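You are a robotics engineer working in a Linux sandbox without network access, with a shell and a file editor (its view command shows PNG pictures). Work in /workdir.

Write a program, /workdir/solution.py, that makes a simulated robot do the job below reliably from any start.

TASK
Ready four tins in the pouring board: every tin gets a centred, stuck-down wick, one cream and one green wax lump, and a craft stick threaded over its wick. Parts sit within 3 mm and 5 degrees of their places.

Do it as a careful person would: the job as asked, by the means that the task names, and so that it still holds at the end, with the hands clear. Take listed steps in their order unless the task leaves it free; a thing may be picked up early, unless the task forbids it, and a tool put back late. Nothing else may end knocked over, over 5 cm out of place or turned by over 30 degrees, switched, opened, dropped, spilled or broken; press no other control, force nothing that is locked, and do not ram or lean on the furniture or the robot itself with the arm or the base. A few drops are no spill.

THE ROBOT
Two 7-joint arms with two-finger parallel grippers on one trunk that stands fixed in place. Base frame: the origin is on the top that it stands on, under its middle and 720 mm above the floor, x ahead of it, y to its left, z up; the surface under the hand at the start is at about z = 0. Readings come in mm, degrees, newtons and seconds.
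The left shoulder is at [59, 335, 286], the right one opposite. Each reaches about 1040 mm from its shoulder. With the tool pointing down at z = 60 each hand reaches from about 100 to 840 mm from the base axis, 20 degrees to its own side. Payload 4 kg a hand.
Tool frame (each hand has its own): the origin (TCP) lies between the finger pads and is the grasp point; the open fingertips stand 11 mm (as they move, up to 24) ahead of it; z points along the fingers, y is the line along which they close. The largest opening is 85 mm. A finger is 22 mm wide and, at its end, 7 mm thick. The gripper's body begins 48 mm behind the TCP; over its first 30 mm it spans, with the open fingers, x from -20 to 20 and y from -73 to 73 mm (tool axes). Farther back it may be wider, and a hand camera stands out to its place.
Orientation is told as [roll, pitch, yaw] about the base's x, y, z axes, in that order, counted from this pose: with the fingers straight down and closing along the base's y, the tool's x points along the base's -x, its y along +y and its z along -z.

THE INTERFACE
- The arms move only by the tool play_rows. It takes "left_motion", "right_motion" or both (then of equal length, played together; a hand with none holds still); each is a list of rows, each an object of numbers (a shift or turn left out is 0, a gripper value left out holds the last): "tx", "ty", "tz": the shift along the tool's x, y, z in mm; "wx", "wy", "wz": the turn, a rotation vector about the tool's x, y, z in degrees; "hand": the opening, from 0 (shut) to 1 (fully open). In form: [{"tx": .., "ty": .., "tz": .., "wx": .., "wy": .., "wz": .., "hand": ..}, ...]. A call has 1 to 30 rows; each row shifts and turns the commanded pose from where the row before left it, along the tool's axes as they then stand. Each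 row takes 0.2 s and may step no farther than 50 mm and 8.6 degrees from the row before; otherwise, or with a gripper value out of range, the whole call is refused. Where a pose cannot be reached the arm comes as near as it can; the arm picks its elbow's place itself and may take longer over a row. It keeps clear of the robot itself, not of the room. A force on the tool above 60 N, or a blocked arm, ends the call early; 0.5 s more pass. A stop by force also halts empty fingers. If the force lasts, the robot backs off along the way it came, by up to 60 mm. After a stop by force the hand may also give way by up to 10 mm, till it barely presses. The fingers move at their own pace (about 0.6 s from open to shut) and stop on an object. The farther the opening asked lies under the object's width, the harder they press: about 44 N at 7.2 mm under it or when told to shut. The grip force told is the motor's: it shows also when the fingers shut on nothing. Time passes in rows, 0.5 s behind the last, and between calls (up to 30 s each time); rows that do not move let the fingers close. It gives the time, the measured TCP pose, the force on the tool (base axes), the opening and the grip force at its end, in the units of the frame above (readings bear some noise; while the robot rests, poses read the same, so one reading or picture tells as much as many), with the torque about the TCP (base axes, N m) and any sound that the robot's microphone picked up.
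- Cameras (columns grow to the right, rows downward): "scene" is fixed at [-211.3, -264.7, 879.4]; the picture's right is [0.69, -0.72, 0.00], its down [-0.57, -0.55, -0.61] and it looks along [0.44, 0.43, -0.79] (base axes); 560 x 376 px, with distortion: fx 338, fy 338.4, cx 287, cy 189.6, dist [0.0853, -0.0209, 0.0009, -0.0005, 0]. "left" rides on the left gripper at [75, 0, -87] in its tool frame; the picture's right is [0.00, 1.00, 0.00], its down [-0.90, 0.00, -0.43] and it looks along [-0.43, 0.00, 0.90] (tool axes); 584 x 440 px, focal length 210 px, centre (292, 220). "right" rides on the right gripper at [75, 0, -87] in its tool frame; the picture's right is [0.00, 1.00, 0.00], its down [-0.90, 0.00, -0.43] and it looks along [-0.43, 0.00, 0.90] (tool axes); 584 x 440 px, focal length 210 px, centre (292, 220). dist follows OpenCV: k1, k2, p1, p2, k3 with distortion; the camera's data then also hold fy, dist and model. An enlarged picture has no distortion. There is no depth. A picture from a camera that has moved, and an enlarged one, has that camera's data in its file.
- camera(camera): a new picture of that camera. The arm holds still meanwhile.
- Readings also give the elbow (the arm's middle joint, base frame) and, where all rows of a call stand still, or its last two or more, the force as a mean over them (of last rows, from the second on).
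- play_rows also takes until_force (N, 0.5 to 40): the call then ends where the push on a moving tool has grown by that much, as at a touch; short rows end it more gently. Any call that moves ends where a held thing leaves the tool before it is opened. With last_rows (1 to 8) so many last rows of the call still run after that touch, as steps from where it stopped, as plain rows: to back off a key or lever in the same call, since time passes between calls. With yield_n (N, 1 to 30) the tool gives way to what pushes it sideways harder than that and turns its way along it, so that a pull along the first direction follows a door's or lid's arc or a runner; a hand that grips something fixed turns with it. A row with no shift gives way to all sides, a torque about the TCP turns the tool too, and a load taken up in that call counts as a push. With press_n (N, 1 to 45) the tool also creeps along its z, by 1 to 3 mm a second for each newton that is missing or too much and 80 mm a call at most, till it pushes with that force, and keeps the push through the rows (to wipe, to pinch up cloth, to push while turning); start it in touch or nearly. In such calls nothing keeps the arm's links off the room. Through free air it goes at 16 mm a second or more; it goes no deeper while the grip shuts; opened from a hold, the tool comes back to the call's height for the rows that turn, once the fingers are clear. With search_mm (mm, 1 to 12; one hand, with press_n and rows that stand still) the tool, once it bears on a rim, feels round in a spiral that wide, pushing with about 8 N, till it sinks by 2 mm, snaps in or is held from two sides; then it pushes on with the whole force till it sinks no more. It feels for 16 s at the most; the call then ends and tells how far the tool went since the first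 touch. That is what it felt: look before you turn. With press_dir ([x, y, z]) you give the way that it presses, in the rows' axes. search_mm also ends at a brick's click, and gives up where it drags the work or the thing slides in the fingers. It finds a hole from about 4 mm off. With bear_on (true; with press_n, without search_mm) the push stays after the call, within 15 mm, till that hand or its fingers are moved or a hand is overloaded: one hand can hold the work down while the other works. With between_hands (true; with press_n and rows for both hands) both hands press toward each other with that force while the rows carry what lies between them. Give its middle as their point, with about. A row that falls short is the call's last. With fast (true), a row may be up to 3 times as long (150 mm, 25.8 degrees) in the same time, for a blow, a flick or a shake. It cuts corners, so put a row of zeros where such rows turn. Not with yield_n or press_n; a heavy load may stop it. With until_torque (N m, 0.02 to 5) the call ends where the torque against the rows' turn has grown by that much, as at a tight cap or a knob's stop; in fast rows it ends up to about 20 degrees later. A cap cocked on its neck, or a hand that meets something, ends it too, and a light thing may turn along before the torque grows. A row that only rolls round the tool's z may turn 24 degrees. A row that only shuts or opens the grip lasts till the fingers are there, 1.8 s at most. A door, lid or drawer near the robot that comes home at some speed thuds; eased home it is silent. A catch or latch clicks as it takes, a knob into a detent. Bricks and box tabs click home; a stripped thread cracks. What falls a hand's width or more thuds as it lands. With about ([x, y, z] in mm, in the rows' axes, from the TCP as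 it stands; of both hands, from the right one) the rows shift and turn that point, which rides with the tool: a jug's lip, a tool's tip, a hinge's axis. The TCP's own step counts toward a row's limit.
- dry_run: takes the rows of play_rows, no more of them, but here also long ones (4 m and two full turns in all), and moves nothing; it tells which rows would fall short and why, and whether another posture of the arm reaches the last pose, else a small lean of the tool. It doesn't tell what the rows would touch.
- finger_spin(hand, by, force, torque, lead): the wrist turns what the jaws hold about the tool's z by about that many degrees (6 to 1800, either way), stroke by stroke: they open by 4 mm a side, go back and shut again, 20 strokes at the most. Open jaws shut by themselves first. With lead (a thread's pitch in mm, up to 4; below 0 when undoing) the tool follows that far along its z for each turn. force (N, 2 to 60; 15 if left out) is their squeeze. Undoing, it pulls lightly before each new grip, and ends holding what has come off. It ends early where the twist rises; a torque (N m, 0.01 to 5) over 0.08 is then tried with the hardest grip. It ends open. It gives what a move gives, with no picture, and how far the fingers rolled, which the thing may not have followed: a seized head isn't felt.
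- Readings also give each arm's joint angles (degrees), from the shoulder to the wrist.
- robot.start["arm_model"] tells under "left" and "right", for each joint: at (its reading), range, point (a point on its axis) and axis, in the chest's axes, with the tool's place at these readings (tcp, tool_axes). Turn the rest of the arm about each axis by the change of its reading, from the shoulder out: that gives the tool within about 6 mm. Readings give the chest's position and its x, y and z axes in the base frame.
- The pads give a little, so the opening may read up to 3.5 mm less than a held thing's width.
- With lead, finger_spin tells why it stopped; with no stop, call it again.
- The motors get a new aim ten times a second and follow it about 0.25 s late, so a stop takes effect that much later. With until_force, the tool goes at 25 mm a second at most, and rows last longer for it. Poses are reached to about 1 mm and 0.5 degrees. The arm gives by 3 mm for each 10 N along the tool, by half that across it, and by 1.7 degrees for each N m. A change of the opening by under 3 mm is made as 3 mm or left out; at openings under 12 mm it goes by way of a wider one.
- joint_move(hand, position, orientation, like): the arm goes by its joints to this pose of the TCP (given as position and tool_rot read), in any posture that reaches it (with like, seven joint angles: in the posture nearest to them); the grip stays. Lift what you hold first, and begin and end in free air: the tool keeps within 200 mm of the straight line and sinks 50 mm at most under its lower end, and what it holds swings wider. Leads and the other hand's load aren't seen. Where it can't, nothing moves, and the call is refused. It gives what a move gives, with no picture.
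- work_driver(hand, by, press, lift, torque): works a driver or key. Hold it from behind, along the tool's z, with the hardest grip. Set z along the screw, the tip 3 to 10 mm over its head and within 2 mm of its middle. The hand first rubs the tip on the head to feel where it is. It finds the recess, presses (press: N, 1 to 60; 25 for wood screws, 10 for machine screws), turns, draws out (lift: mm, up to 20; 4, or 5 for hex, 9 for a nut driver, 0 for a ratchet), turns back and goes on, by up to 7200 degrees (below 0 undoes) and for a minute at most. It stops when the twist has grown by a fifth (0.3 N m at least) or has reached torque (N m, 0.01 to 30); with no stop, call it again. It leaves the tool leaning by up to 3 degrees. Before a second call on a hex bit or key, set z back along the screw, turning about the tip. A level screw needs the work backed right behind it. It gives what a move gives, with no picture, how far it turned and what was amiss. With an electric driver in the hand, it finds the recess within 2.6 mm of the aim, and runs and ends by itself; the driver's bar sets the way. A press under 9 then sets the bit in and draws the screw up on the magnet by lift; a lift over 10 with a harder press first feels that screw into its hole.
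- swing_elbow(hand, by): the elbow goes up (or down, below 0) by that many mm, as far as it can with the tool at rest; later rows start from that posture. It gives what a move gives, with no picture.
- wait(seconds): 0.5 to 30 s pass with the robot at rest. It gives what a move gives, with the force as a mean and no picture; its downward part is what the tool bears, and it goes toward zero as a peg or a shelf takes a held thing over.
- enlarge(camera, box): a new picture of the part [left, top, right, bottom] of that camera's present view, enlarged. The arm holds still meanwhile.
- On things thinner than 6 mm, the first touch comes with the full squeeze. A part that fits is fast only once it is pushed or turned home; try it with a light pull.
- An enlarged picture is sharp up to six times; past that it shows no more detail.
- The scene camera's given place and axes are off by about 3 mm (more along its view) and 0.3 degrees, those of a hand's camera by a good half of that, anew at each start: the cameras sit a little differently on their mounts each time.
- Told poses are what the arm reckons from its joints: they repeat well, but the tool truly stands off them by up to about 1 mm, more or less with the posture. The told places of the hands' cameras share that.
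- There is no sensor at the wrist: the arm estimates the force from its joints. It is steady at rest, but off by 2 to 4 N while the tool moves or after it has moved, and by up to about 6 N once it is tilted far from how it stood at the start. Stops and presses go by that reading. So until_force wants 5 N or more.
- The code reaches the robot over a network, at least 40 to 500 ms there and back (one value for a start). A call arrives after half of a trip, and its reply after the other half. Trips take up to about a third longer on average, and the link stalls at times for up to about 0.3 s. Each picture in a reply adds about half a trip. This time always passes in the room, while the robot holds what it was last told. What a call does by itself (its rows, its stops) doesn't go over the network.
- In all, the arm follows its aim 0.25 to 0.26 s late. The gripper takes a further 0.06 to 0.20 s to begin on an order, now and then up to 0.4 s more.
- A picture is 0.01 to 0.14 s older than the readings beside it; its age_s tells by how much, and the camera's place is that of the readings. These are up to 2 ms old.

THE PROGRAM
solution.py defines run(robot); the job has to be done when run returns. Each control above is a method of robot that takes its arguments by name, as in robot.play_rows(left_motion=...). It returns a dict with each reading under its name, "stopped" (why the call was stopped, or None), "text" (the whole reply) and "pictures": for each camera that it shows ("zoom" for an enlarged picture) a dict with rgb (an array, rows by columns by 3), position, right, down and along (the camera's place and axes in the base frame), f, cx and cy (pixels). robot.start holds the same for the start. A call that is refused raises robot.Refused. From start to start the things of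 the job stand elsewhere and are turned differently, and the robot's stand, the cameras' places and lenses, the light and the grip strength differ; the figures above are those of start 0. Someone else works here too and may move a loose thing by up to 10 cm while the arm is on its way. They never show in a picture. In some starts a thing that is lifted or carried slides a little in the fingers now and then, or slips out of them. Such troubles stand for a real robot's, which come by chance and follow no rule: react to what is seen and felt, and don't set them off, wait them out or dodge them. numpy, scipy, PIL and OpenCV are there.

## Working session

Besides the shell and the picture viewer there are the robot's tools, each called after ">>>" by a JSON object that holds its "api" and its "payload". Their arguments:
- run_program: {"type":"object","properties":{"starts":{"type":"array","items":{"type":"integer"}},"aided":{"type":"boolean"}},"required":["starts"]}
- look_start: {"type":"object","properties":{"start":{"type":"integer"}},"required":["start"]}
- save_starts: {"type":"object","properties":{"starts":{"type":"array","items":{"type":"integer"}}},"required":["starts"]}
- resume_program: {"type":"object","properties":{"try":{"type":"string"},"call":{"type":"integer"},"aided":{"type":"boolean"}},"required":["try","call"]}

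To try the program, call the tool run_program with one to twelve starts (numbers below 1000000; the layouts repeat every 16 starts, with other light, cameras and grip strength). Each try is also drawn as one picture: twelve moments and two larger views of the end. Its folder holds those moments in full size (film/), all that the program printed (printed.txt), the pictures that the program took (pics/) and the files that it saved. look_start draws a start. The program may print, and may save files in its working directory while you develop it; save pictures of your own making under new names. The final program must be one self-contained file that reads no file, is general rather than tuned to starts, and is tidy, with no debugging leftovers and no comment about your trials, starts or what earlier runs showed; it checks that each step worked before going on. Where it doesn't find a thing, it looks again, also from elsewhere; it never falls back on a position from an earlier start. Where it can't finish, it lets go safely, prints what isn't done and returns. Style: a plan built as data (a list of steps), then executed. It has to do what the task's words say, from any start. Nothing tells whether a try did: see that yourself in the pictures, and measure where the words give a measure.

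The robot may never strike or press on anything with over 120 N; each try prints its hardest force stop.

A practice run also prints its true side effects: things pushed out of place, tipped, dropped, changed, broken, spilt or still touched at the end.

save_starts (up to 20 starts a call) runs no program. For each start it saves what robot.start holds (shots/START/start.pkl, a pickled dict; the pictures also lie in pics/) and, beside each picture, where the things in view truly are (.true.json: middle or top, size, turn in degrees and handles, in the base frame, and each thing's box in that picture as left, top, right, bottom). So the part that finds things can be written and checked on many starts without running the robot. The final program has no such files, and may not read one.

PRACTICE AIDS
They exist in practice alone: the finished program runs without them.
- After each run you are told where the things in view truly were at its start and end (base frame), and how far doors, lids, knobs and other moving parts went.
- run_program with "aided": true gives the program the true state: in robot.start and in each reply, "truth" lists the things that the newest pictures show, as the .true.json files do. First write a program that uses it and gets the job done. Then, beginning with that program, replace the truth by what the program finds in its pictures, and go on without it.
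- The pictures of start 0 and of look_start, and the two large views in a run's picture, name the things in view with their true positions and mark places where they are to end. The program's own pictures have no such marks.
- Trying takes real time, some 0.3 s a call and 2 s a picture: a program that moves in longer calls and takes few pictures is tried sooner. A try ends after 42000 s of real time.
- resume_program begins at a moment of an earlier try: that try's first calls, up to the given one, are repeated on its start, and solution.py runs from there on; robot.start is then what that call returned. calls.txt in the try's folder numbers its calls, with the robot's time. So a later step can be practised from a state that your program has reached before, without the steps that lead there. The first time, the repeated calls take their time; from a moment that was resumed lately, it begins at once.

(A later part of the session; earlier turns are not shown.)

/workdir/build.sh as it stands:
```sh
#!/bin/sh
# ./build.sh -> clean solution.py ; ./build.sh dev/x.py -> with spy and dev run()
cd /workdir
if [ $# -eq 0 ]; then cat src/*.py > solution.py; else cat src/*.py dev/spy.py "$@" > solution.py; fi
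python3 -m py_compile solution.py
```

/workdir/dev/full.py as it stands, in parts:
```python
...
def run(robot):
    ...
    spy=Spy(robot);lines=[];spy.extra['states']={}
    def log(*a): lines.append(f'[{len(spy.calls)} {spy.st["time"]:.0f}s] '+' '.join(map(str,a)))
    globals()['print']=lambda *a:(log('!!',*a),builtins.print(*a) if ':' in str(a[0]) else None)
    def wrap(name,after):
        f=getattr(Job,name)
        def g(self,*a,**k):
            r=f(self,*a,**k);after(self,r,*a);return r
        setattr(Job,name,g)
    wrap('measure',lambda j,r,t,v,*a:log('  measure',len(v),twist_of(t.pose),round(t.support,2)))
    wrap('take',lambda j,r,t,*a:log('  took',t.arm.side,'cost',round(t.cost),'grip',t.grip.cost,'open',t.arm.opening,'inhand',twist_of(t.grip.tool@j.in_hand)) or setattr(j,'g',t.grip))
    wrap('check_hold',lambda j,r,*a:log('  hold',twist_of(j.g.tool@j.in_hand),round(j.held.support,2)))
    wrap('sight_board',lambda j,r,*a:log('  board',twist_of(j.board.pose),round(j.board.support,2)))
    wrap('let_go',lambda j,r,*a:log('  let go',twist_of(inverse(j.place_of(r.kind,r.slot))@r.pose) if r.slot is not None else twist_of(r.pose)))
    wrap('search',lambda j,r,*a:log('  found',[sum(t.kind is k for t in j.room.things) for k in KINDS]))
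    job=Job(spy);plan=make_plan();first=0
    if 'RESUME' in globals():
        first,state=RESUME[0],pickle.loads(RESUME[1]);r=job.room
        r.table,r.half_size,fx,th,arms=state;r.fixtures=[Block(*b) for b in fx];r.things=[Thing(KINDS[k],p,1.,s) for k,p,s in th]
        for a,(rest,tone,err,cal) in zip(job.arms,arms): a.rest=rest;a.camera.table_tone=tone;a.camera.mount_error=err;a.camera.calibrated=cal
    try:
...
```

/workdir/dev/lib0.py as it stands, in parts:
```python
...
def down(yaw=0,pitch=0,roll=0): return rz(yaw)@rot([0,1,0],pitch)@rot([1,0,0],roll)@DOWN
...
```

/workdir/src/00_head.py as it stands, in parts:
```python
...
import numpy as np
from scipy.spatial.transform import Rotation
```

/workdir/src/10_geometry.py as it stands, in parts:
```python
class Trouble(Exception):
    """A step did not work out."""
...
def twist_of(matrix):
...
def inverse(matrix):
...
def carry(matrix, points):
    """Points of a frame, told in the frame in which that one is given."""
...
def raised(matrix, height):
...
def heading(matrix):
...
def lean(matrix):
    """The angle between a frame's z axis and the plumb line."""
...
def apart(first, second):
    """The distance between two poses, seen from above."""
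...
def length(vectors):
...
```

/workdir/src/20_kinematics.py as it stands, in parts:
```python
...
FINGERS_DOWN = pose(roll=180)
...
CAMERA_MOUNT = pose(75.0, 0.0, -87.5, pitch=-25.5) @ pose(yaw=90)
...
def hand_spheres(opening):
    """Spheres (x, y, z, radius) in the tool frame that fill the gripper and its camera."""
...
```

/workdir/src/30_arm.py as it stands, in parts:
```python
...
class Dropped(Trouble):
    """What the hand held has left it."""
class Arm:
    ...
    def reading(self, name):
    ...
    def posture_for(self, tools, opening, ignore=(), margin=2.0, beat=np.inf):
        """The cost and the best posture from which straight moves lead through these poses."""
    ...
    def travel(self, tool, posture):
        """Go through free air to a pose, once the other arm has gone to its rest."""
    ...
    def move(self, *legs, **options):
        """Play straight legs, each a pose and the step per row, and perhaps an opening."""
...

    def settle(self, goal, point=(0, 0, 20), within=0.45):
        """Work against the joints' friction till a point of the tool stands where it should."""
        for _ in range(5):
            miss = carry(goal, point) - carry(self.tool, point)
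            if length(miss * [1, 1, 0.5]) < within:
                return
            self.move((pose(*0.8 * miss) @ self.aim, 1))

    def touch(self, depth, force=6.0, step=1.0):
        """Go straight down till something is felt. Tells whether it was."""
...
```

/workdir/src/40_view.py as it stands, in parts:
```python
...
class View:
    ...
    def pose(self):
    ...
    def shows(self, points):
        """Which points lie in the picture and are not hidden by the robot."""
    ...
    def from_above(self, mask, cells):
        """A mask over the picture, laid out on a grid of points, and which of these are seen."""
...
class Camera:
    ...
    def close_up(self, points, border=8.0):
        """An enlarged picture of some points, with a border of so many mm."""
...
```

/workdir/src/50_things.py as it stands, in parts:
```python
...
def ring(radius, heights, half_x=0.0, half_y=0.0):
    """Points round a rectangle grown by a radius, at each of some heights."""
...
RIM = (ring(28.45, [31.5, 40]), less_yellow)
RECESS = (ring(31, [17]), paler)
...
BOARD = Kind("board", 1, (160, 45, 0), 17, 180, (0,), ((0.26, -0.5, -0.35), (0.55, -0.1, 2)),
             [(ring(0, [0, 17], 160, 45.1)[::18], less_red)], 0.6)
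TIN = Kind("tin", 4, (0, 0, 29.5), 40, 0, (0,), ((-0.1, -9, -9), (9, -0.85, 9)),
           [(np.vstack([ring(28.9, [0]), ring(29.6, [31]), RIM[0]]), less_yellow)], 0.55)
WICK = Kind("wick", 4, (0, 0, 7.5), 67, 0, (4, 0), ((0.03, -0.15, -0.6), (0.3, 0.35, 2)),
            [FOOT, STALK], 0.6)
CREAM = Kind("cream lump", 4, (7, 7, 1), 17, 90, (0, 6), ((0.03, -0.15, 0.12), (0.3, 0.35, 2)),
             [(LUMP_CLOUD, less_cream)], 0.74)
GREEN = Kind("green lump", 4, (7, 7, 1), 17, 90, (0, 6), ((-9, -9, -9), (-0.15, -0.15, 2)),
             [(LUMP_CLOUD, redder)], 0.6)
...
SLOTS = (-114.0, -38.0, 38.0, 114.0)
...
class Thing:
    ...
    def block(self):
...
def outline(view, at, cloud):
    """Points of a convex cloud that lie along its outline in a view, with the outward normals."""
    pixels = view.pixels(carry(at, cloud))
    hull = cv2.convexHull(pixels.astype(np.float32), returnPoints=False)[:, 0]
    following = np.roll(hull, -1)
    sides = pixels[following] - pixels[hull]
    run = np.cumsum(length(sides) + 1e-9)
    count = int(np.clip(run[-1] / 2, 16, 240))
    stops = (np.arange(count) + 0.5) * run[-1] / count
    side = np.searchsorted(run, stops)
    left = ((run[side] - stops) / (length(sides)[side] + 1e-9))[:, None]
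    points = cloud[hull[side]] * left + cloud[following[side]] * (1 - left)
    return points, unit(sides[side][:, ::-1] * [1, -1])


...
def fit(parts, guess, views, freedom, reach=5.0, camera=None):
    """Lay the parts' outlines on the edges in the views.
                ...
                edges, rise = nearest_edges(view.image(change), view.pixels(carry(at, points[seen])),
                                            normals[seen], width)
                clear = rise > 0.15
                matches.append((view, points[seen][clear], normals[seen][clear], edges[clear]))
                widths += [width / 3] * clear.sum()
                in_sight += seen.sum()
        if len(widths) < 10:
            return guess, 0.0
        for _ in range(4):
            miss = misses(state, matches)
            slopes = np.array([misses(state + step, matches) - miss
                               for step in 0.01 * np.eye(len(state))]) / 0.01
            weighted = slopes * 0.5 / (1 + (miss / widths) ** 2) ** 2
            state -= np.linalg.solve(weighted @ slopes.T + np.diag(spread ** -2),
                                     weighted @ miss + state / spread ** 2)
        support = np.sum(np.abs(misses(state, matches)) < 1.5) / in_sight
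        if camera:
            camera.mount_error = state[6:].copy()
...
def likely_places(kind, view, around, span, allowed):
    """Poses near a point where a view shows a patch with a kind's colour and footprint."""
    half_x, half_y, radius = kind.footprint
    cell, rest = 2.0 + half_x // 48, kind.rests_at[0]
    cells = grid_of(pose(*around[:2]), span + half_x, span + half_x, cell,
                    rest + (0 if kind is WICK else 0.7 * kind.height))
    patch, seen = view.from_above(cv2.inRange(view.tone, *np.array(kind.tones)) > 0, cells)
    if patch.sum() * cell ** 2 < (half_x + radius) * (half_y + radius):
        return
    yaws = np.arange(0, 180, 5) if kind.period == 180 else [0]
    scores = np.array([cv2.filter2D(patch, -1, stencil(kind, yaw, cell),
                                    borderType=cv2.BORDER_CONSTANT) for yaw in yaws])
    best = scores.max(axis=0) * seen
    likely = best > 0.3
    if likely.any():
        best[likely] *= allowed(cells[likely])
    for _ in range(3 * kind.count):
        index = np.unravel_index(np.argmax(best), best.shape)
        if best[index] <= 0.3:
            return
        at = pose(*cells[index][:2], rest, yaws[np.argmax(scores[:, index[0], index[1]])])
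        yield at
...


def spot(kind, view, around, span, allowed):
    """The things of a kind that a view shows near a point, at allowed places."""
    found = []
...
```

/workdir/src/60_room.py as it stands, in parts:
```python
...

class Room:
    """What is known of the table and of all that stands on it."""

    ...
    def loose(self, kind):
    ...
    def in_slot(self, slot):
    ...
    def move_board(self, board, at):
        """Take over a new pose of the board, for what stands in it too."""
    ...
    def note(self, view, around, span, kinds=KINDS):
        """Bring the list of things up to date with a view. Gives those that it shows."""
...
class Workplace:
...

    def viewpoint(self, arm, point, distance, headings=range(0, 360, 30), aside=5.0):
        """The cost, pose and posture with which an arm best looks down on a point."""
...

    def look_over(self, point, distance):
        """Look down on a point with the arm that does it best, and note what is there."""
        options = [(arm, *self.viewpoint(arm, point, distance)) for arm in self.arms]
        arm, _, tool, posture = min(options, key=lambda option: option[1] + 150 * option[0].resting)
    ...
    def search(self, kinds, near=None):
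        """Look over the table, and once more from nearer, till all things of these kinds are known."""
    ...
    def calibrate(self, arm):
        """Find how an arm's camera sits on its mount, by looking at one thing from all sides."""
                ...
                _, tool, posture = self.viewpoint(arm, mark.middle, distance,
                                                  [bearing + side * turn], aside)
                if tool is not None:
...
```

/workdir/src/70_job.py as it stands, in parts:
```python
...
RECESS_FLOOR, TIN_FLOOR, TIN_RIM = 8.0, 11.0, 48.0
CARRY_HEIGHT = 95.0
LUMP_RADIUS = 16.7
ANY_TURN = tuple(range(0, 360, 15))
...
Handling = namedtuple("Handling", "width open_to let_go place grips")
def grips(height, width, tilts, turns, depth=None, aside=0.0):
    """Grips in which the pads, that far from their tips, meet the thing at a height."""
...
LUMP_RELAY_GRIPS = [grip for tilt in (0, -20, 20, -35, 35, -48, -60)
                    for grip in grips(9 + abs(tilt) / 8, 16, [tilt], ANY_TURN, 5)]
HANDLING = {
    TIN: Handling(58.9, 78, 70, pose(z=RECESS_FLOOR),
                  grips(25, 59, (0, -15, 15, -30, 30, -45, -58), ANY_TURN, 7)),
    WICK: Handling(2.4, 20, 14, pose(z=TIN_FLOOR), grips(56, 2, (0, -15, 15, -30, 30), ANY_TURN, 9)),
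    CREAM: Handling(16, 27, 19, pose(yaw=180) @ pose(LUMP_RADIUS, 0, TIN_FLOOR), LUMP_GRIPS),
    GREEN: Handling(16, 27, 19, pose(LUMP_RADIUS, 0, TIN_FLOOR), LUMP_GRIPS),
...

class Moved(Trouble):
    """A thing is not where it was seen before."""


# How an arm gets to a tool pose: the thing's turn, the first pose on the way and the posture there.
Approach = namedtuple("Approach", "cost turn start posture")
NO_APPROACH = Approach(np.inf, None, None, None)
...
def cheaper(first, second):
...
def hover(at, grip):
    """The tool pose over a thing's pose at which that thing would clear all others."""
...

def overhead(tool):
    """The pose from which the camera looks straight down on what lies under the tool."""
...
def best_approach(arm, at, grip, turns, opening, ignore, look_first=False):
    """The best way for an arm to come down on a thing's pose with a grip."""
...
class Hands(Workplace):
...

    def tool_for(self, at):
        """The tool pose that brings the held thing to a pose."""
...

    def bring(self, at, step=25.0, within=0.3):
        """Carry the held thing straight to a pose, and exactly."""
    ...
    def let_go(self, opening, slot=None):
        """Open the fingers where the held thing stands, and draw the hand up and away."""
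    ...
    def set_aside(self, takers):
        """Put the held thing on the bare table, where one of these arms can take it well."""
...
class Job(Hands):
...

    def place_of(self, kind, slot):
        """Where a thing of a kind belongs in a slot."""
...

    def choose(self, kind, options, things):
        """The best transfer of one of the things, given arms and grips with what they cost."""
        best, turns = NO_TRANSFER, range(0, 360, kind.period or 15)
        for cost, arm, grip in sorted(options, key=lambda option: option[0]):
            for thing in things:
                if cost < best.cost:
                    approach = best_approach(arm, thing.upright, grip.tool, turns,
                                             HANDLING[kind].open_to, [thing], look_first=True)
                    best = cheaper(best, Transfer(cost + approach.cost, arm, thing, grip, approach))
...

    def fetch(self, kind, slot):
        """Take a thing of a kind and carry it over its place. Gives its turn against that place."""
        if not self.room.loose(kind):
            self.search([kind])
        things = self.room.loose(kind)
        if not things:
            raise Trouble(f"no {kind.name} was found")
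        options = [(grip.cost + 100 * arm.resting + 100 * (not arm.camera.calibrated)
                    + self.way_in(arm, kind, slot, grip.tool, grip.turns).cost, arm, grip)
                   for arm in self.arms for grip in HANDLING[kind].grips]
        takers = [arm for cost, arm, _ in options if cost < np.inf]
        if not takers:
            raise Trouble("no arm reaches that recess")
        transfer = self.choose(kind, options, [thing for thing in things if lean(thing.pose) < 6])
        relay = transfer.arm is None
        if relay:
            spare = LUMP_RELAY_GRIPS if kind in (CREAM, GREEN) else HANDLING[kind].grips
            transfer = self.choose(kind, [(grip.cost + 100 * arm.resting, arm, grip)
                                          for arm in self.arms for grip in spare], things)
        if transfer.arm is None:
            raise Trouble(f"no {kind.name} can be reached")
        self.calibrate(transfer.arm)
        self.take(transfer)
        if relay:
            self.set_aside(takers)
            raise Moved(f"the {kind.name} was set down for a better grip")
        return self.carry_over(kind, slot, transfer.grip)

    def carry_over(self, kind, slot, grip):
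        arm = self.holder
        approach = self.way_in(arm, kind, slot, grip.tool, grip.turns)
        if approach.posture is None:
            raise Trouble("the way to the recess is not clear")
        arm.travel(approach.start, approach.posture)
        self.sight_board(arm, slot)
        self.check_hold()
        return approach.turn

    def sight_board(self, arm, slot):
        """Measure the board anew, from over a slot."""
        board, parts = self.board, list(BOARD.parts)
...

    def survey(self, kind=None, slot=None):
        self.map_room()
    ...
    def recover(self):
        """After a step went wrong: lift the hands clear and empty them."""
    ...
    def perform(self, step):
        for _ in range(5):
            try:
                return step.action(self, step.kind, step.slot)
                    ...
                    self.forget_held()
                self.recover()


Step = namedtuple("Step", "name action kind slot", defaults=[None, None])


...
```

View /workdir/pics/m.png

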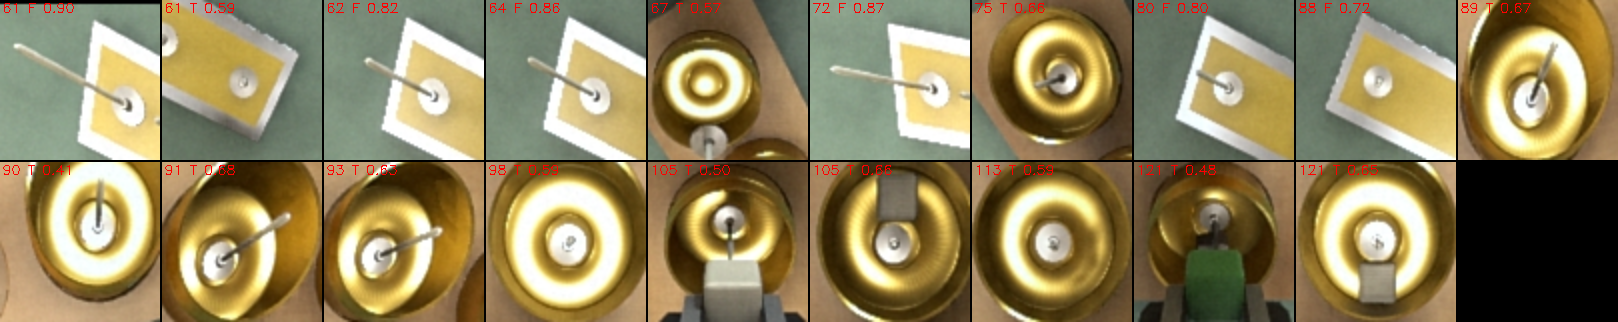

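```bash
cd /workdir && python3 - <<'E'
def sub(f,a,b,n=1):
    s=open(f).read();assert a in s,(f,a);open(f,'w').write(s.replace(a,b,n))
f='src/50_things.py'
sub(f,'np.clip(run[-1] / 2, 16, 240)','np.clip(run[-1] / 1.5, 4, 240)')
sub(f,'''    patch, seen = view.from_above(cv2.inRange(view.tone, *np.array(kind.tones)) > 0, cells)
''','''    mask = cv2.inRange(view.tone, *np.array(kind.tones)) > 0
    patch, seen = view.from_above(binary_fill_holes(mask) if kind is TIN else mask, cells)
''')
sub('src/00_head.py','from scipy.spatial','from scipy.ndimage import binary_fill_holes\nfrom scipy.spatial')
s=open(f).read();s=s[:s.index('def spot(')]+'''def best_fit(kind, guesses, views, freedom, reach=5.0):
    """The thing that fits best; of guesses that do about as well, the earlier one counts."""
    best = None
    for guess in guesses:
        thing = Thing(kind, *fit(kind.parts, guess, views, freedom, reach))
        if best is None or thing.support > best.support + 0.07:
            best = thing
        if best.support > 0.93:
            break
    return best


def spot(kind, view, around, span, allowed):
    """The things of a kind that a view shows near a point, at allowed places."""
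    found = []
    for at in likely_places(kind, view, around, span, allowed):
        towards_eye = (view.pose - at)[:3, 3] / (view.pose - at)[2, 3]
        guesses = [pose(*towards_eye * (level - at[2, 3])) @ at @ pose(yaw=turn)
                   for level in kind.rests_at for turn in ((0, 30, 60) if kind.period == 90 else (0,))]
        thing = best_fit(kind, guesses, [view], (8, 8, 0.3, 0, 0, 20 if kind.period else 0),
                         4 + kind.footprint[2] / 4 + kind.footprint[0] / 25)
        if thing.support > kind.proof and view.shows(thing.cloud).mean() > 0.7:
            found.append(thing)
    return found
'''
open(f,'w').write(s)
f='src/60_room.py'
s=open(f).read()
a=s.index('    def viewpoint(');b=s.index('    def look_over(')
s=s[:a]+'''    def viewpoint(self, arm, point, distance, yaw, turns=range(-150, 181, 30), aside=5.0):
        """The cost, pose and posture with which an arm best looks down on a point.

        The hand is turned as little as may be from the yaw. The point lies so many degrees
        aside of the tool's direction, towards the fingers.
        """
        best = (np.inf, None, None)
        offset = pose(*(distance * np.tan(np.radians(aside)), 0, -distance) - CAMERA_MOUNT[:3, 3])
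        for extra, slant, turn in sorted((12 * abs(slant) + 0.8 * abs(turn), slant, turn)
                                         for slant in range(-45, 46, 15) for turn in turns):
            if extra < best[0]:
                tool = pose(*point, yaw + turn, slant) @ FINGERS_DOWN @ offset
                cost, posture = arm.posture_for([tool], arm.opening, margin=12, beat=best[0] - extra)
                best = min(best, (cost + extra, tool, posture), key=lambda view: view[0])
        return best

    def look_down(self, arm, point, tool):
        """Bring a camera straight over a point, on the way to a tool pose."""
        _, over, posture = self.viewpoint(arm, point, max(LOOKOUT, tool[2, 3] + 88) - point[2],
                                          heading(tool), aside=0)
        if over is None:
            raise Trouble("the camera cannot be brought over the place")
        arm.travel(over, posture)

'''+s[b:]
s=s.replace('self.viewpoint(arm, point, distance))','self.viewpoint(arm, point, distance, heading(arm.tool)))').replace('[bearing + side * turn], aside)','bearing + side * turn, [0], aside)')
s=s.replace('''class Room:''','''LOOKOUT = 219.0


class Room:''')
open(f,'w').write(s)

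f='src/70_job.py'
s=open(f).read()
a=s.index('def overhead(');b=s.index('    def tool_for(')
s=s[:a]+'''def best_approach(arm, at, grip, turns, opening, ignore):
    """The best way for an arm to come down on a thing's pose with a grip."""
    best = NO_APPROACH
    for turn in turns:
        turned = at @ pose(yaw=turn)
        way = [hover(turned, grip), turned @ grip]
        cost, posture = arm.posture_for(way, opening, ignore, beat=best.cost)
        best = cheaper(best, Approach(cost, turn, way[0], posture))
    return best


class Hands(Workplace):
    """Taking things, keeping track of them in the fingers, and putting them down."""

    def __init__(self, robot):
        super().__init__(robot)
        self.holder = self.held = self.in_hand = self.as_seen = None

    def measure(self, thing, above, aside=None):
        """Fit a loose thing's pose to a close picture from above, and its height to a second one."""
        kind, views = thing.kind, [above, aside] if aside else [above]
        turn = 8 if kind.period else 0
        at, support = fit(kind.parts, thing.upright, views, (4, 4, 3, 0, 0, turn))
        level = min(kind.rests_at, key=lambda height: abs(height - at[2, 3]))
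        at, _ = fit(kind.parts[:1], raised(at, level - at[2, 3]), [above], (4, 4, 0, 0, 0, turn))
        if support < 0.85 and kind.period:
            leaning = fit(kind.parts, thing.pose, views, (4, 4, 3, 20, 20, turn))
            if leaning[1] > support + 0.1 and lean(leaning[0]) > LEVEL:
                at, support = leaning
        last, last_support = fit(kind.parts, at, views[-1:], (4, 4, 0.5, 0, 0, turn))
        if min(support, last_support) < 0.5 or apart(at, last) > 3:
            raise Moved(f"the {kind.name} is not as it was seen")
        thing.pose, thing.support = at, support

    def take(self, transfer):
        """Look at a thing once more, grip it and lift it."""
        _, arm, thing, grip, approach = transfer
        kind, handling = thing.kind, HANDLING[thing.kind]

        def grasp():
            return thing.upright @ pose(yaw=approach.turn) @ grip.tool

        def just_above():
            lowest = carry(grasp(), hand_spheres(handling.open_to)[:12, :3])[:, 2].min()
            return raised(grasp(), thing.block().top + 12 - lowest)

        def confirm():
            if thing not in shown or apart(planned, grasp()) > 15:
                raise Moved(f"the {kind.name} is not where it was seen")
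            if arm.posture_for([just_above(), grasp()], handling.open_to, [thing], 0.5)[1] is None:
                raise Moved(f"something stands too near the {kind.name}")

        planned, level = grasp(), lean(thing.pose) < LEVEL
        arm.grip(handling.open_to)
        self.look_down(arm, thing.middle, approach.start)
        shown = self.room.note(arm.camera.take(), thing.middle, 150)
        if thing not in shown and thing in self.room.things:
            self.room.things.remove(thing)
        confirm()
        above = arm.camera.close_up(thing.cloud)
        self.measure(thing, above)
        arm.travel(approach.start, approach.posture)
        arm.move((hover(thing.upright @ pose(yaw=approach.turn), grip.tool), 30), (just_above(), 25))
        self.measure(thing, above, arm.camera.close_up(thing.cloud))
        if level and lean(thing.pose) > LEVEL:
            raise Moved(f"the {kind.name} leans")
        confirm()
        arm.move((just_above(), 5))
        goal = grasp()
        if arm.move((goal, 5), until_force=9):
            goal = raised(arm.aim, 1.5)
            if goal[2, 3] - grasp()[2, 3] > 5:
                raise Moved(f"the fingers met something beside the {kind.name}")
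        arm.settle(goal)
        arm.grip(max(0, handling.width - 7.5))
        in_hand = inverse(arm.tool) @ thing.pose @ pose(yaw=approach.turn)
        if not 0.8 * handling.width < arm.opening < 1.4 * handling.width + 1:
            raise Moved(f"the fingers missed the {kind.name}")
        self.room.things.remove(thing)
        in_hand[1, 3] = 0
        self.hold(arm, thing, in_hand)
        self.as_seen, _ = self.seen_in_hand(in_hand)
        arm.move((raised(arm.aim, 5), 1.3), (raised(arm.aim, CARRY_HEIGHT - thing.pose[2, 3]), 25))

    def hold(self, arm, thing, in_hand):
        self.holder, self.held, self.in_hand = arm, thing, in_hand
        points = Thing(thing.kind, in_hand).cloud[::9]
        arm.load = np.column_stack([points, np.full(len(points), 3.0)])

    def forget_held(self):
        self.holder.load = np.zeros((0, 4))
        self.holder = self.held = self.in_hand = None

    def seen_in_hand(self, guess):
        """The held thing's pose in the tool frame as the camera has it, and the fit's support."""
        arm, kind = self.holder, self.held.kind
        view = arm.camera.close_up(Thing(kind, arm.tool @ guess).cloud)
        tool = view.told @ inverse(CAMERA_MOUNT)
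        at, support = fit(kind.parts[:1], tool @ guess, [view], (3, 3, 0.5, 0, 0.3, 0))
        return inverse(tool) @ at, support

    def check_hold(self):
        """See whether the held thing has slid in the fingers, and allow for that."""
        arm, thing = self.holder, self.held
        if arm.opening < 0.8 * HANDLING[thing.kind].width:
            raise Dropped("it slipped out of the fingers")
        now, thing.support = self.seen_in_hand(self.as_seen)
        self.slide = twist_of(inverse(self.as_seen) @ now)
        if length(self.slide[:3]) > 1:
            self.hold(arm, thing, self.in_hand @ inverse(self.as_seen) @ now)
            self.as_seen = now

'''+s[b:]
s=s.replace('within=0.3):','within=0.45):').replace('CARRY_HEIGHT = 95.0','CARRY_HEIGHT = 95.0\nLEVEL = 7.0').replace('[thing], look_first=True)','[thing])')
a=s.index('    def place_of(');b=s.index('    def choose(')
s=s[:a]+'''    def place_of(self, handling, slot):
        """Where a thing belongs in a slot."""
        return self.board.pose @ pose(SLOTS[slot]) @ handling.place

    def way_in(self, arm, handling, slot, grip):
        return best_approach(arm, self.place_of(handling, slot), grip.tool, grip.turns, handling.let_go,
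                             self.room.in_slot(slot) + [self.board] * bool(self.room.in_slot(slot)))

    def options(self, handling, slot):
        """The arms and grips with which a place can be reached, the cheapest first."""
        options = [(grip.cost + 100 * arm.resting + 100 * (not arm.camera.calibrated)
                    + self.way_in(arm, handling, slot, grip).cost, arm, grip)
                   for arm in self.arms for grip in handling.grips]
        options = sorted((option for option in options if option[0] < np.inf), key=lambda o: o[0])
        if not options:
            raise Trouble("no arm reaches that recess")
        return options

'''+s[b:]
s=s.replace('for cost, arm, grip in sorted(options, key=lambda option: option[0]):\n            for thing','for cost, arm, grip in sorted(options, key=lambda option: option[0]):\n            for thing')
a=s.index('    def fetch(');b=s.index('    def survey(')
s=s[:a]+'''    def fetch(self, kind, slot):
        """Take a thing of a kind in a grip with which it can be put into a slot. Gives the grip."""
        if not self.room.loose(kind):
            self.search([kind])
        things = self.room.loose(kind)
        if not things:
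            raise Trouble(f"no {kind.name} was found")
        options = self.options(HANDLING[kind], slot)
        transfer = self.choose(kind, options, [thing for thing in things if lean(thing.pose) < LEVEL])
        relay = transfer.arm is None
        if relay:
            spare = LUMP_RELAY_GRIPS if kind in (CREAM, GREEN) else HANDLING[kind].grips
            transfer = self.choose(kind, [(grip.cost + 100 * arm.resting, arm, grip)
                                          for arm in self.arms for grip in spare], things)
        if transfer.arm is None:
            raise Trouble(f"no {kind.name} can be reached")
        self.calibrate(transfer.arm)
        self.take(transfer)
        if relay:
            self.set_aside([arm for _, arm, _ in options])
            raise Moved(f"the {kind.name} was set down for a better grip")
        return transfer.grip

    def carry_over(self, kind, slot):
        """Fetch a thing and carry it over its place. Gives the pose in which to put it down."""
        grip = self.fetch(kind, slot)
        at = self.come_over(self.holder, HANDLING[kind], slot, grip)
        self.check_hold()
        return at

    def come_over(self, arm, handling, slot, grip):
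        """Bring a hand over a place, and measure the board on the way. Gives that place."""
        approach = self.way_in(arm, handling, slot, grip)
        if approach.posture is not None:
            self.look_into(arm, slot, approach.start)
            approach = self.way_in(arm, handling, slot, grip)
        if approach.posture is None:
            raise Trouble("the way to the recess is not clear")
        arm.travel(approach.start, approach.posture)
        return self.place_of(handling, slot) @ pose(yaw=approach.turn)

    def look_into(self, arm, slot, tool):
        """Look straight down into a slot, and measure the board anew by that view."""
        for _ in range(3):
            board, mouth = self.board, RIM if self.room.in_slot(slot) else RECESS
            cloud = mouth[0] + (SLOTS[slot], 0, RECESS_FLOOR * (mouth is RIM))
            self.look_down(arm, carry(board.pose, (SLOTS[slot], 0, TIN_FLOOR)), tool)
            view = arm.camera.close_up(carry(board.pose, cloud), 30)
            at, _ = fit(BOARD.parts + [(cloud, mouth[1])], board.pose, [view], (4, 4, 0, 0, 0, 3), 7)
            supports = [fit([part], at, [view], (0.1, 0.1, 3, 0, 0, 0), 0)[1]
                        for part in (BOARD.parts[0], (cloud, mouth[1]))]
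            self.supports = supports
            if min(supports) > 0.45:
                self.room.move_board(board, at)
                return view
            if board not in self.room.note(arm.camera.take(), board.middle, 150, [BOARD]):
                self.look_over(board.middle, 470)
        raise Trouble("the board is not where it was seen")

    def set_tin(self, kind, slot):
        at = self.carry_over(kind, slot)
        self.bring(raised(at, 13))
        self.holder.touch(17, force=10, step=1.5)
        sunk = (self.holder.tool @ self.in_hand)[2, 3] - at[2, 3]
        if sunk > 8.2:
            raise Trouble("the tin does not enter its recess")
        self.let_go(HANDLING[kind].let_go, slot)

    def press_tin(self, kind, slot):
        """Push a tin home, with the shut fingers on its floor."""
        _, arm, grip = self.options(PRESSING, slot)[0]
        arm.grip(0)
        home = self.come_over(arm, PRESSING, slot, grip) @ grip.tool
        above = arm.aim
        arm.move((raised(home, 48), 25))
        arm.settle(raised(home, 48), within=0.6)
        if arm.touch(36, force=12, step=5):
            raise Trouble("the fingers do not pass into the tin")
        for beyond in (12, 17):
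            arm.move((raised(home, -beyond), 2.5), *[(raised(home, -beyond), 1)] * 3)
            short = arm.tool[2, 3] - home[2, 3]
            print("pressed", round(short, 1), arm.reading("contact_force"))
            if short < 2:
                break
        arm.move((raised(home, 10), 6), (above, 20))
        if short >= 2:
            raise Trouble("the tin does not go home")

    def stick_wick(self, kind, slot):
        at = self.carry_over(kind, slot)
        arm = self.holder
        self.bring(raised(at, 5))
        if not arm.touch(11):
            raise Trouble("the wick's foot does not meet the floor")
        pressed = raised(arm.aim, -5)
        arm.move(*[(pressed, 5)] * 16)
        self.inspect(arm, self.let_go(HANDLING[kind].let_go, slot))

    def lay_lump(self, kind, slot):
        at = self.carry_over(kind, slot)
        arm = self.holder
        inward = pose(*self.place_of(HANDLING[kind], slot)[:3, 0] * -3.7) @ at
        self.bring(raised(inward, 70))
        self.bring(raised(inward, 42))
        if arm.move((self.tool_for(raised(inward, 6)), 5), until_force=7):
            raise Trouble("the lump does not pass into the tin")
        self.bring(raised(at, 5))
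        arm.touch(5.5)
        self.inspect(arm, self.let_go(HANDLING[kind].let_go, slot))

    def thread_stick(self, kind, slot):
        at = self.carry_over(kind, slot)
        arm = self.holder
        wick = [thing for thing in self.room.in_slot(slot) if thing.kind is WICK][0]
        at[:2, 3] = wick.pose[:2, 3]
        self.bring(raised(at, 33), within=0.35)
        arm.move((self.tool_for(raised(at, 27.5)), 1), until_force=6)
        arm.camera.close_up(carry(raised(at, 30), ring(8, [0])))
        arm.move((self.tool_for(raised(at, 0.5)), 3), until_force=6)
        self.inspect(arm, self.let_go(HANDLING[kind].let_go, slot))

    def inspect(self, arm, thing):
        view = self.look_into(arm, thing.slot, arm.aim)
        kind = thing.kind
        place = self.place_of(HANDLING[kind], thing.slot)
        at, thing.support = fit(kind.parts[:1], place, [view], (3, 3, 0, 0, 0, 5 * bool(kind.period)))
        thing.pose = at
        print("inspected", twist_of(inverse(place) @ at), round(thing.support, 2))

'''+s[b:]
s=s.replace('''}


class Moved''','''}
PRESSING = Handling(0, 0, 0, pose(z=TIN_FLOOR), grips(0, 0, (0, -10, 10), ANY_TURN, 0))


class Moved''')
s=s.replace('''                self.recover()
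''','''                try:
                    self.recover()
                except Trouble as trouble:
                    print(f"{step.name}: {trouble}")
''').replace('for _ in range(5):\n            try:','for _ in range(4):\n            try:')
open(f,'w').write(s)
f='dev/full.py'
sub(f,"wrap('measure',lambda j,r,t,v,*a:log('  measure',len(v),","wrap('measure',lambda j,r,t,*v:len(v)>1 and log('  measure',")
sub(f,"log('  hold',twist_of(j.g.tool@j.in_hand),","log('  hold',j.slide,")
sub(f,"wrap('sight_board',lambda j,r,*a:log('  board',twist_of(j.board.pose),round(j.board.support,2)))","wrap('look_into',lambda j,r,*a:log('  board',twist_of(j.board.pose)[[0,1,5]],np.int32(np.array(j.supports)*100)))")
E
./build.sh dev/full.py; python3 dev/ev.py 024_start68 TIN STICK
```

```text
tin true [56, 56, 57, 57, 61, 61, 65, 67, 67, 67, 68, 68, 68, 69, 69, 71, 72, 73, 73, 74, 75, 75, 76, 78, 79, 79, 80, 80, 81, 81, 81, 82, 83, 84, 84, 85, 85, 88, 89, 91, 91, 92, 93] 
 false [41, 72, 77, 88]
stick true [89, 95, 95, 96, 96, 97, 97, 98, 98, 98, 99, 100, 100, 100, 100, 100] 
 false [40, 40, 40, 41, 41, 41, 41, 41, 41, 41, 41, 42, 42, 42, 42, 42, 42, 43, 43, 43, 43, 43, 43, 44, 44, 44, 44, 44, 44, 44, 44, 45, 45, 45, 45, 45, 45, 45, 45, 46, 46, 46, 46, 46, 46, 46, 47, 47, 47, 47, 47, 47, 47, 47, 47, 48, 48, 48, 48, 48, 48, 49, 49, 49, 49, 49, 49, 50, 50, 50, 50, 50, 50, 51, 51, 51, 51, 51, 51, 52, 52, 52, 52, 52, 52, 52, 52, 52, 53, 53, 54, 54, 54, 54, 56, 56, 56, 56, 57, 57, 57, 59, 59, 59, 60, 60, 60, 60, 61, 61, 61, 64, 65, 65, 66, 71, 72, 100, 100, 100, 100, 100, 100, 100, 100]
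```

>>> {"api": "run_program", "payload": {"starts": [68,64,65,67], "aided": true}}

```text
start 68: the program ran to its end; ended at 150 s after 62 calls; force stops 0; side effects: none; picture: runs/025_start68/film.png
truly, at the start (base frame, mm): pouring board middle [268.0, 118.0, 9.0], turned 30.0 degrees; small gold tin middle [127.0, 478.0, 20.0], turned 42.0 degrees; sticky-footed wick middle [240.0, -114.0, 37.0], turned 5.0 degrees; soy wax lump middle [501.0, 192.0, 9.0], turned 107.0 degrees; green wax lump middle [303.0, 642.0, 9.0], turned -104.0 degrees; drilled craft stick middle [469.0, -144.0, 15.0], turned -119.0 degrees; small gold tin middle [461.0, 376.0, 20.0], turned 91.0 degrees; sticky-footed wick middle [244.0, -159.0, 37.0], turned 5.0 degrees; green wax lump middle [458.0, 446.0, 9.0], turned -68.0 degrees; drilled craft stick middle [445.0, -186.0, 15.0], turned -119.0 degrees; small gold tin middle [271.0, 369.0, 20.0], turned 113.0 degrees; sticky-footed wick middle [247.0, -205.0, 37.0], turned 5.0 degrees; soy wax lump middle [376.0, 551.0, 15.0], turned -92.0 degrees; green wax lump middle [450.0, 311.0, 9.0], turned 58.0 degrees; drilled craft stick middle [422.0, -228.0, 15.0], turned -119.0 degrees; small gold tin middle [427.0, 622.0, 20.0], turned -131.0 degrees
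truly, at the end (base frame, mm): pouring board middle [268.0, 118.0, 9.0], turned 29.0 degrees; small gold tin middle [127.0, 478.0, 20.0], turned 42.0 degrees; sticky-footed wick middle [240.0, -114.0, 37.0], turned 5.0 degrees; soy wax lump middle [501.0, 192.0, 9.0], turned 107.0 degrees; green wax lump middle [303.0, 642.0, 9.0], turned -104.0 degrees; drilled craft stick middle [469.0, -144.0, 15.0], turned -119.0 degrees; small gold tin middle [169.0, 62.0, 35.0], turned -45.0 degrees; sticky-footed wick middle [244.0, -159.0, 37.0], turned 5.0 degrees; soy wax lump middle [154.0, 672.0, 9.0], turned -15.0 degrees; green wax lump middle [458.0, 446.0, 9.0], turned -68.0 degrees; drilled craft stick middle [445.0, -186.0, 15.0], turned -119.0 degrees; small gold tin middle [271.0, 369.0, 20.0], turned 113.0 degrees; sticky-footed wick middle [247.0, -205.0, 37.0], turned 5.0 degrees; soy wax lump middle [376.0, 551.0, 15.0], turned -92.0 degrees; green wax lump middle [450.0, 311.0, 9.0], turned 58.0 degrees; drilled craft stick middle [422.0, -228.0, 15.0], turned -119.0 degrees
Traceback (most recent call last):
  File "solution.py", line 1530, in run
    spy.tag=f'{i:02d} {step.name}';log(spy.tag);job.perform(step)
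                                                ~~~~~~~~~~~^^^^^^
  File "solution.py", line 1457, in perform
    return step.action(self, step.kind, step.slot)
           ~~~~~~~~~~~^^^^^^^^^^^^^^^^^^^^^^^^^^^^
  File "solution.py", line 1377, in set_tin
    self.let_go(HANDLING[kind].let_go, slot)
    ~~~~~~~~~~~^^^^^^^^^^^^^^^^^^^^^^^^^^^^^
  File "solution.py", line 1513, in g
    r=f(self,*a,**k);after(self,r,*a);return r
                     ~~~~~^^^^^^^^^^^
  File "solution.py", line 1519, in <lambda>
    wrap('let_go',lambda j,r,*a:log('  let go',twist_of(inverse(j.place_of(r.kind,r.slot))@r.pose) if r.slot is not None else twist_of(r.pose)))
                                                                ~~~~~~~~~~^^^^^^^^^^^^^^^
  File "solution.py", line 1284, in place_of
    return self.board.pose @ pose(SLOTS[slot]) @ handling.place
                                                 ^^^^^^^^^^^^^^
AttributeError: 'Kind' object has no attribute 'place'

start 64: the program ran to its end; ended at 644 s after 410 calls; force stops 0; side effects: pour stick is still touched; picture: runs/025_start64/film.png
truly, at the start (base frame, mm): pouring board middle [521.0, 112.0, 9.0], turned -15.0 degrees; small gold tin middle [133.0, 421.0, 20.0], turned -128.0 degrees; sticky-footed wick middle [101.0, -23.0, 37.0], turned 15.0 degrees; soy wax lump middle [375.0, 516.0, 15.0], turned -88.0 degrees; green wax lump middle [336.0, 650.0, 9.0], turned 132.0 degrees; drilled craft stick middle [431.0, -57.0, 15.0], turned -60.0 degrees; small gold tin middle [166.0, 244.0, 20.0], turned 22.0 degrees; sticky-footed wick middle [113.0, -68.0, 37.0], turned 15.0 degrees; soy wax lump middle [434.0, 355.0, 9.0], turned -87.0 degrees; drilled craft stick middle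 [455.0, -99.0, 15.0], turned -60.0 degrees; small gold tin middle [287.0, 152.0, 20.0], turned -23.0 degrees; sticky-footed wick middle [125.0, -112.0, 37.0], turned 15.0 degrees; soy wax lump middle [479.0, 350.0, 9.0], turned -80.0 degrees; drilled craft stick middle [479.0, -140.0, 15.0], turned -60.0 degrees; small gold tin middle [328.0, 254.0, 20.0], turned -51.0 degrees; sticky-footed wick middle [136.0, -157.0, 37.0], turned 15.0 degrees
truly, at the end (base frame, mm): pouring board middle [521.0, 112.0, 9.0], turned -15.0 degrees; small gold tin middle [133.0, 421.0, 20.0], turned -128.0 degrees; sticky-footed wick middle [101.0, -23.0, 37.0], turned 15.0 degrees; soy wax lump middle [375.0, 516.0, 15.0], turned -88.0 degrees; green wax lump middle [336.0, 650.0, 9.0], turned 132.0 degrees; small gold tin middle [166.0, 244.0, 20.0], turned 22.0 degrees; sticky-footed wick middle [113.0, -68.0, 37.0], turned 15.0 degrees; soy wax lump middle [434.0, 355.0, 9.0], turned -87.0 degrees; green wax lump middle [167.0, 588.0, 9.0], turned 108.0 degrees; drilled craft stick middle [455.0, -99.0, 15.0], turned -60.0 degrees; small gold tin middle [287.0, 152.0, 20.0], turned -23.0 degrees; sticky-footed wick middle [125.0, -112.0, 37.0], turned 15.0 degrees; soy wax lump middle [479.0, 350.0, 9.0], turned -80.0 degrees; green wax lump middle [126.0, 499.0, 9.0], turned -131.0 degrees; drilled craft stick middle [479.0, -140.0, 15.0], turned -60.0 degrees; small gold tin middle [328.0, 254.0, 20.0], turned -51.0 degrees
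ay
wick for tin 3: the right arm has no clear way
wick for tin 3: the right arm has no clear way
wick for tin 3: the right arm has no clear way
wick for tin 4: the right arm has no clear way
wick for tin 4: the right arm has no clear way
wick for tin 4: the right arm has no clear way
wick for tin 4: the right arm has no clear way
cream lump for tin 1: no arm reaches that recess
cream lump for tin 1: no arm reaches that recess
cream lump for tin 1: no arm reaches that recess
cream lump for tin 1: no arm reaches that recess
cream lump for tin 2: no arm reaches that recess
cream lump for tin 2: no arm reaches that recess
cream lump for tin 2: no arm reaches that recess
cream lump for tin 2: no arm reaches that recess
cream lump for tin 3: no arm reaches that recess
cream lump for tin 3: no arm reaches that recess
cream lump for tin 3: no arm reaches that recess
cream lump for tin 3: no arm reaches that recess
cream lump for tin 4: no arm reaches that recess
cream lump for tin 4: no arm reaches that recess
cream lump for tin 4: no arm reaches that recess
cream lump for tin 4: no arm reaches that recess
green lump for tin 1: no arm reaches that recess
green lump for tin 1: no arm reaches that recess
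green lump for tin 1: no arm reaches that recess
green lump for tin 1: no arm reaches that recess
green lump for tin 2: no arm reaches that recess
green lump for tin 2: no arm reaches that recess
green lump for tin 2: no arm reaches that recess
green lump for tin 2: no arm reaches that recess
green lump for tin 3: no arm reaches that recess
green lump for tin 3: no arm reaches that recess
green lump for tin 3: no arm reaches that recess
green lump for tin 3: no arm reaches that recess
green lump for tin 4: no arm reaches that recess
green lump for tin 4: no arm reaches that recess
green lump for tin 4: no arm reaches that recess
green lump for tin 4: no arm reaches that recess
Traceback (most recent call last):
  File "solution.py", line 1530, in run
    spy.tag=f'{i:02d} {step.name}';log(spy.tag);job.perform(step)
                                                ~~~~~~~~~~~^^^^^^
  File "solution.py", line 1457, in perform
    return step.action(self, step.kind, step.slot)
           ~~~~~~~~~~~^^^^^^^^^^^^^^^^^^^^^^^^^^^^
  File "solution.py", line 1424, in thread_stick
    wick = [thing for thing in self.room.in_slot(slot) if thing.kind is WICK][0]
           ~~~~~~~~~~~~~~~~~~~~~~~~~~~~~~~~~~~~~~~~~~~~~~~~~~~~~~~~~~~~~~~~~~^^^
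IndexError: list index out of range

start 65: the program ran to its end; ended at 387 s after 187 calls; force stops 0; side effects: none; picture: runs/025_start65/film.png
truly, at the start (base frame, mm): pouring board middle [393.0, 220.0, 9.0], turned -30.0 degrees; small gold tin middle [798.0, 402.0, 20.0], turned -14.0 degrees; sticky-footed wick middle [205.0, 207.0, 37.0], turned -72.0 degrees; soy wax lump middle [424.0, 455.0, 9.0], turned -88.0 degrees; green wax lump middle [600.0, 423.0, 9.0], turned -163.0 degrees; drilled craft stick middle [324.0, 69.0, 15.0], turned -129.0 degrees; small gold tin middle [612.0, 534.0, 20.0], turned -9.0 degrees; sticky-footed wick middle [162.0, 193.0, 37.0], turned -72.0 degrees; soy wax lump middle [587.0, 687.0, 9.0], turned -123.0 degrees; green wax lump middle [713.0, 527.0, 15.0], turned 174.0 degrees; drilled craft stick middle [294.0, 32.0, 15.0], turned -129.0 degrees; small gold tin middle [616.0, 307.0, 20.0], turned -87.0 degrees; sticky-footed wick middle [118.0, 179.0, 37.0], turned -72.0 degrees; soy wax lump middle [493.0, 536.0, 9.0], turned -170.0 degrees; green wax lump middle [767.0, 513.0, 15.0], turned -26.0 degrees; drilled craft stick middle [263.0, -5.0, 15.0], turned -129.0 degrees
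truly, at the end (base frame, mm): pouring board middle [393.0, 220.0, 9.0], turned -30.0 degrees; small gold tin middle [798.0, 402.0, 20.0], turned -14.0 degrees; sticky-footed wick middle [205.0, 207.0, 37.0], turned -72.0 degrees; soy wax lump middle [424.0, 455.0, 9.0], turned -88.0 degrees; green wax lump middle [600.0, 423.0, 9.0], turned -163.0 degrees; drilled craft stick middle [324.0, 69.0, 15.0], turned -129.0 degrees; small gold tin middle [612.0, 534.0, 20.0], turned -9.0 degrees; sticky-footed wick middle [162.0, 193.0, 37.0], turned -72.0 degrees; green wax lump middle [713.0, 527.0, 15.0], turned 174.0 degrees; drilled craft stick middle [294.0, 32.0, 15.0], turned -129.0 degrees; small gold tin middle [493.0, 163.0, 35.0], turned -102.0 degrees; sticky-footed wick middle [118.0, 179.0, 37.0], turned -72.0 degrees; soy wax lump middle [493.0, 536.0, 9.0], turned -170.0 degrees; green wax lump middle [767.0, 513.0, 15.0], turned -26.0 degrees; drilled craft stick middle [263.0, -5.0, 15.0], turned -129.0 degrees; small gold tin middle [504.0, 354.0, 20.0], turned -48.0 degrees
look over the table: the left arm has no clear way
look over the table: the left arm has no clear way
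look over the table: the left arm has no clear way
look over the table: the left arm has no clear way
Traceback (most recent call last):
  File "solution.py", line 1530, in run
    spy.tag=f'{i:02d} {step.name}';log(spy.tag);job.perform(step)
                                                ~~~~~~~~~~~^^^^^^
  File "solution.py", line 1457, in perform
    return step.action(self, step.kind, step.slot)
           ~~~~~~~~~~~^^^^^^^^^^^^^^^^^^^^^^^^^^^^
  File "solution.py", line 1377, in set_tin
    self.let_go(HANDLING[kind].let_go, slot)
    ~~~~~~~~~~~^^^^^^^^^^^^^^^^^^^^^^^^^^^^^
  File "solution.py", line 1513, in g
    r=f(self,*a,**k);after(self,r,*a);return r
                     ~~~~~^^^^^^^^^^^
  File "solution.py", line 1519, in <lambda>
    wrap('let_go',lambda j,r,*a:log('  let go',twist_of(inverse(j.place_of(r.kind,r.slot))@r.pose) if r.slot is not None else twist_of(r.pose)))
                                                                ~~~~~~~~~~^^^^^^^^^^^^^^^
  File "solution.py", line 1284, in place_of
    return self.board.pose @ pose(SLOTS[slot]) @ handling.place
                                                 ^^^^^^^^^^^^^^
AttributeError: 'Kind' object has no attribute 'place'

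start 67: the program ran to its end; ended at 204 s after 111 calls; force stops 0; side effects: none; picture: runs/025_start67/film.png
truly, at the start (base frame, mm): pouring board middle [254.0, 109.0, 9.0], turned 174.0 degrees; small gold tin middle [30.0, 541.0, 20.0], turned -79.0 degrees; sticky-footed wick middle [139.0, 0.0, 37.0], turned 14.0 degrees; soy wax lump middle [466.0, 509.0, 9.0], turned 116.0 degrees; green wax lump middle [434.0, 345.0, 9.0], turned -66.0 degrees; drilled craft stick middle [372.0, -20.0, 15.0], turned -115.0 degrees; small gold tin middle [371.0, 277.0, 20.0], turned -82.0 degrees; sticky-footed wick middle [151.0, -45.0, 37.0], turned 14.0 degrees; soy wax lump middle [211.0, 571.0, 15.0], turned -31.0 degrees; green wax lump middle [286.0, 296.0, 9.0], turned -4.0 degrees; drilled craft stick middle [352.0, -63.0, 15.0], turned -115.0 degrees; small gold tin middle [376.0, 419.0, 20.0], turned -18.0 degrees; sticky-footed wick middle [162.0, -89.0, 37.0], turned 14.0 degrees; soy wax lump middle [474.0, 277.0, 9.0], turned -70.0 degrees; drilled craft stick middle [332.0, -107.0, 15.0], turned -115.0 degrees; small gold tin middle [400.0, 712.0, 20.0], turned -26.0 degrees
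truly, at the end (base frame, mm): pouring board middle [252.0, 109.0, 9.0], turned 174.0 degrees; small gold tin middle [30.0, 541.0, 20.0], turned -79.0 degrees; sticky-footed wick middle [139.0, 0.0, 37.0], turned 14.0 degrees; soy wax lump middle [466.0, 509.0, 9.0], turned 116.0 degrees; green wax lump middle [434.0, 345.0, 9.0], turned -66.0 degrees; drilled craft stick middle [372.0, -20.0, 15.0], turned -115.0 degrees; small gold tin middle [371.0, 277.0, 20.0], turned -82.0 degrees; sticky-footed wick middle [151.0, -45.0, 37.0], turned 14.0 degrees; soy wax lump middle [211.0, 571.0, 15.0], turned -31.0 degrees; green wax lump middle [286.0, 296.0, 9.0], turned -4.0 degrees; drilled craft stick middle [352.0, -63.0, 15.0], turned -115.0 degrees; small gold tin middle [376.0, 419.0, 20.0], turned -18.0 degrees; sticky-footed wick middle [162.0, -89.0, 37.0], turned 14.0 degrees; soy wax lump middle [474.0, 277.0, 9.0], turned -70.0 degrees; green wax lump middle [159.0, 646.0, 9.0], turned -149.0 degrees; drilled craft stick middle [332.0, -107.0, 15.0], turned -115.0 degrees
Traceback (most recent call last):
  File "solution.py", line 1530, in run
    spy.tag=f'{i:02d} {step.name}';log(spy.tag);job.perform(step)
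                                                ~~~~~~~~~~~^^^^^^
  File "solution.py", line 1457, in perform
    return step.action(self, step.kind, step.slot)
           ~~~~~~~~~~~^^^^^^^^^^^^^^^^^^^^^^^^^^^^
  File "solution.py", line 1377, in set_tin
    self.let_go(HANDLING[kind].let_go, slot)
    ~~~~~~~~~~~^^^^^^^^^^^^^^^^^^^^^^^^^^^^^
  File "solution.py", line 1513, in g
    r=f(self,*a,**k);after(self,r,*a);return r
                     ~~~~~^^^^^^^^^^^
  File "solution.py", line 1519, in <lambda>
    wrap('let_go',lambda j,r,*a:log('  let go',twist_of(inverse(j.place_of(r.kind,r.slot))@r.pose) if r.slot is not None else twist_of(r.pose)))
                                                                ~~~~~~~~~~^^^^^^^^^^^^^^^
  File "solution.py", line 1284, in place_of
    return self.board.pose @ pose(SLOTS[slot]) @ handling.place
                                                 ^^^^^^^^^^^^^^
AttributeError: 'Kind' object has no attribute 'place'
```

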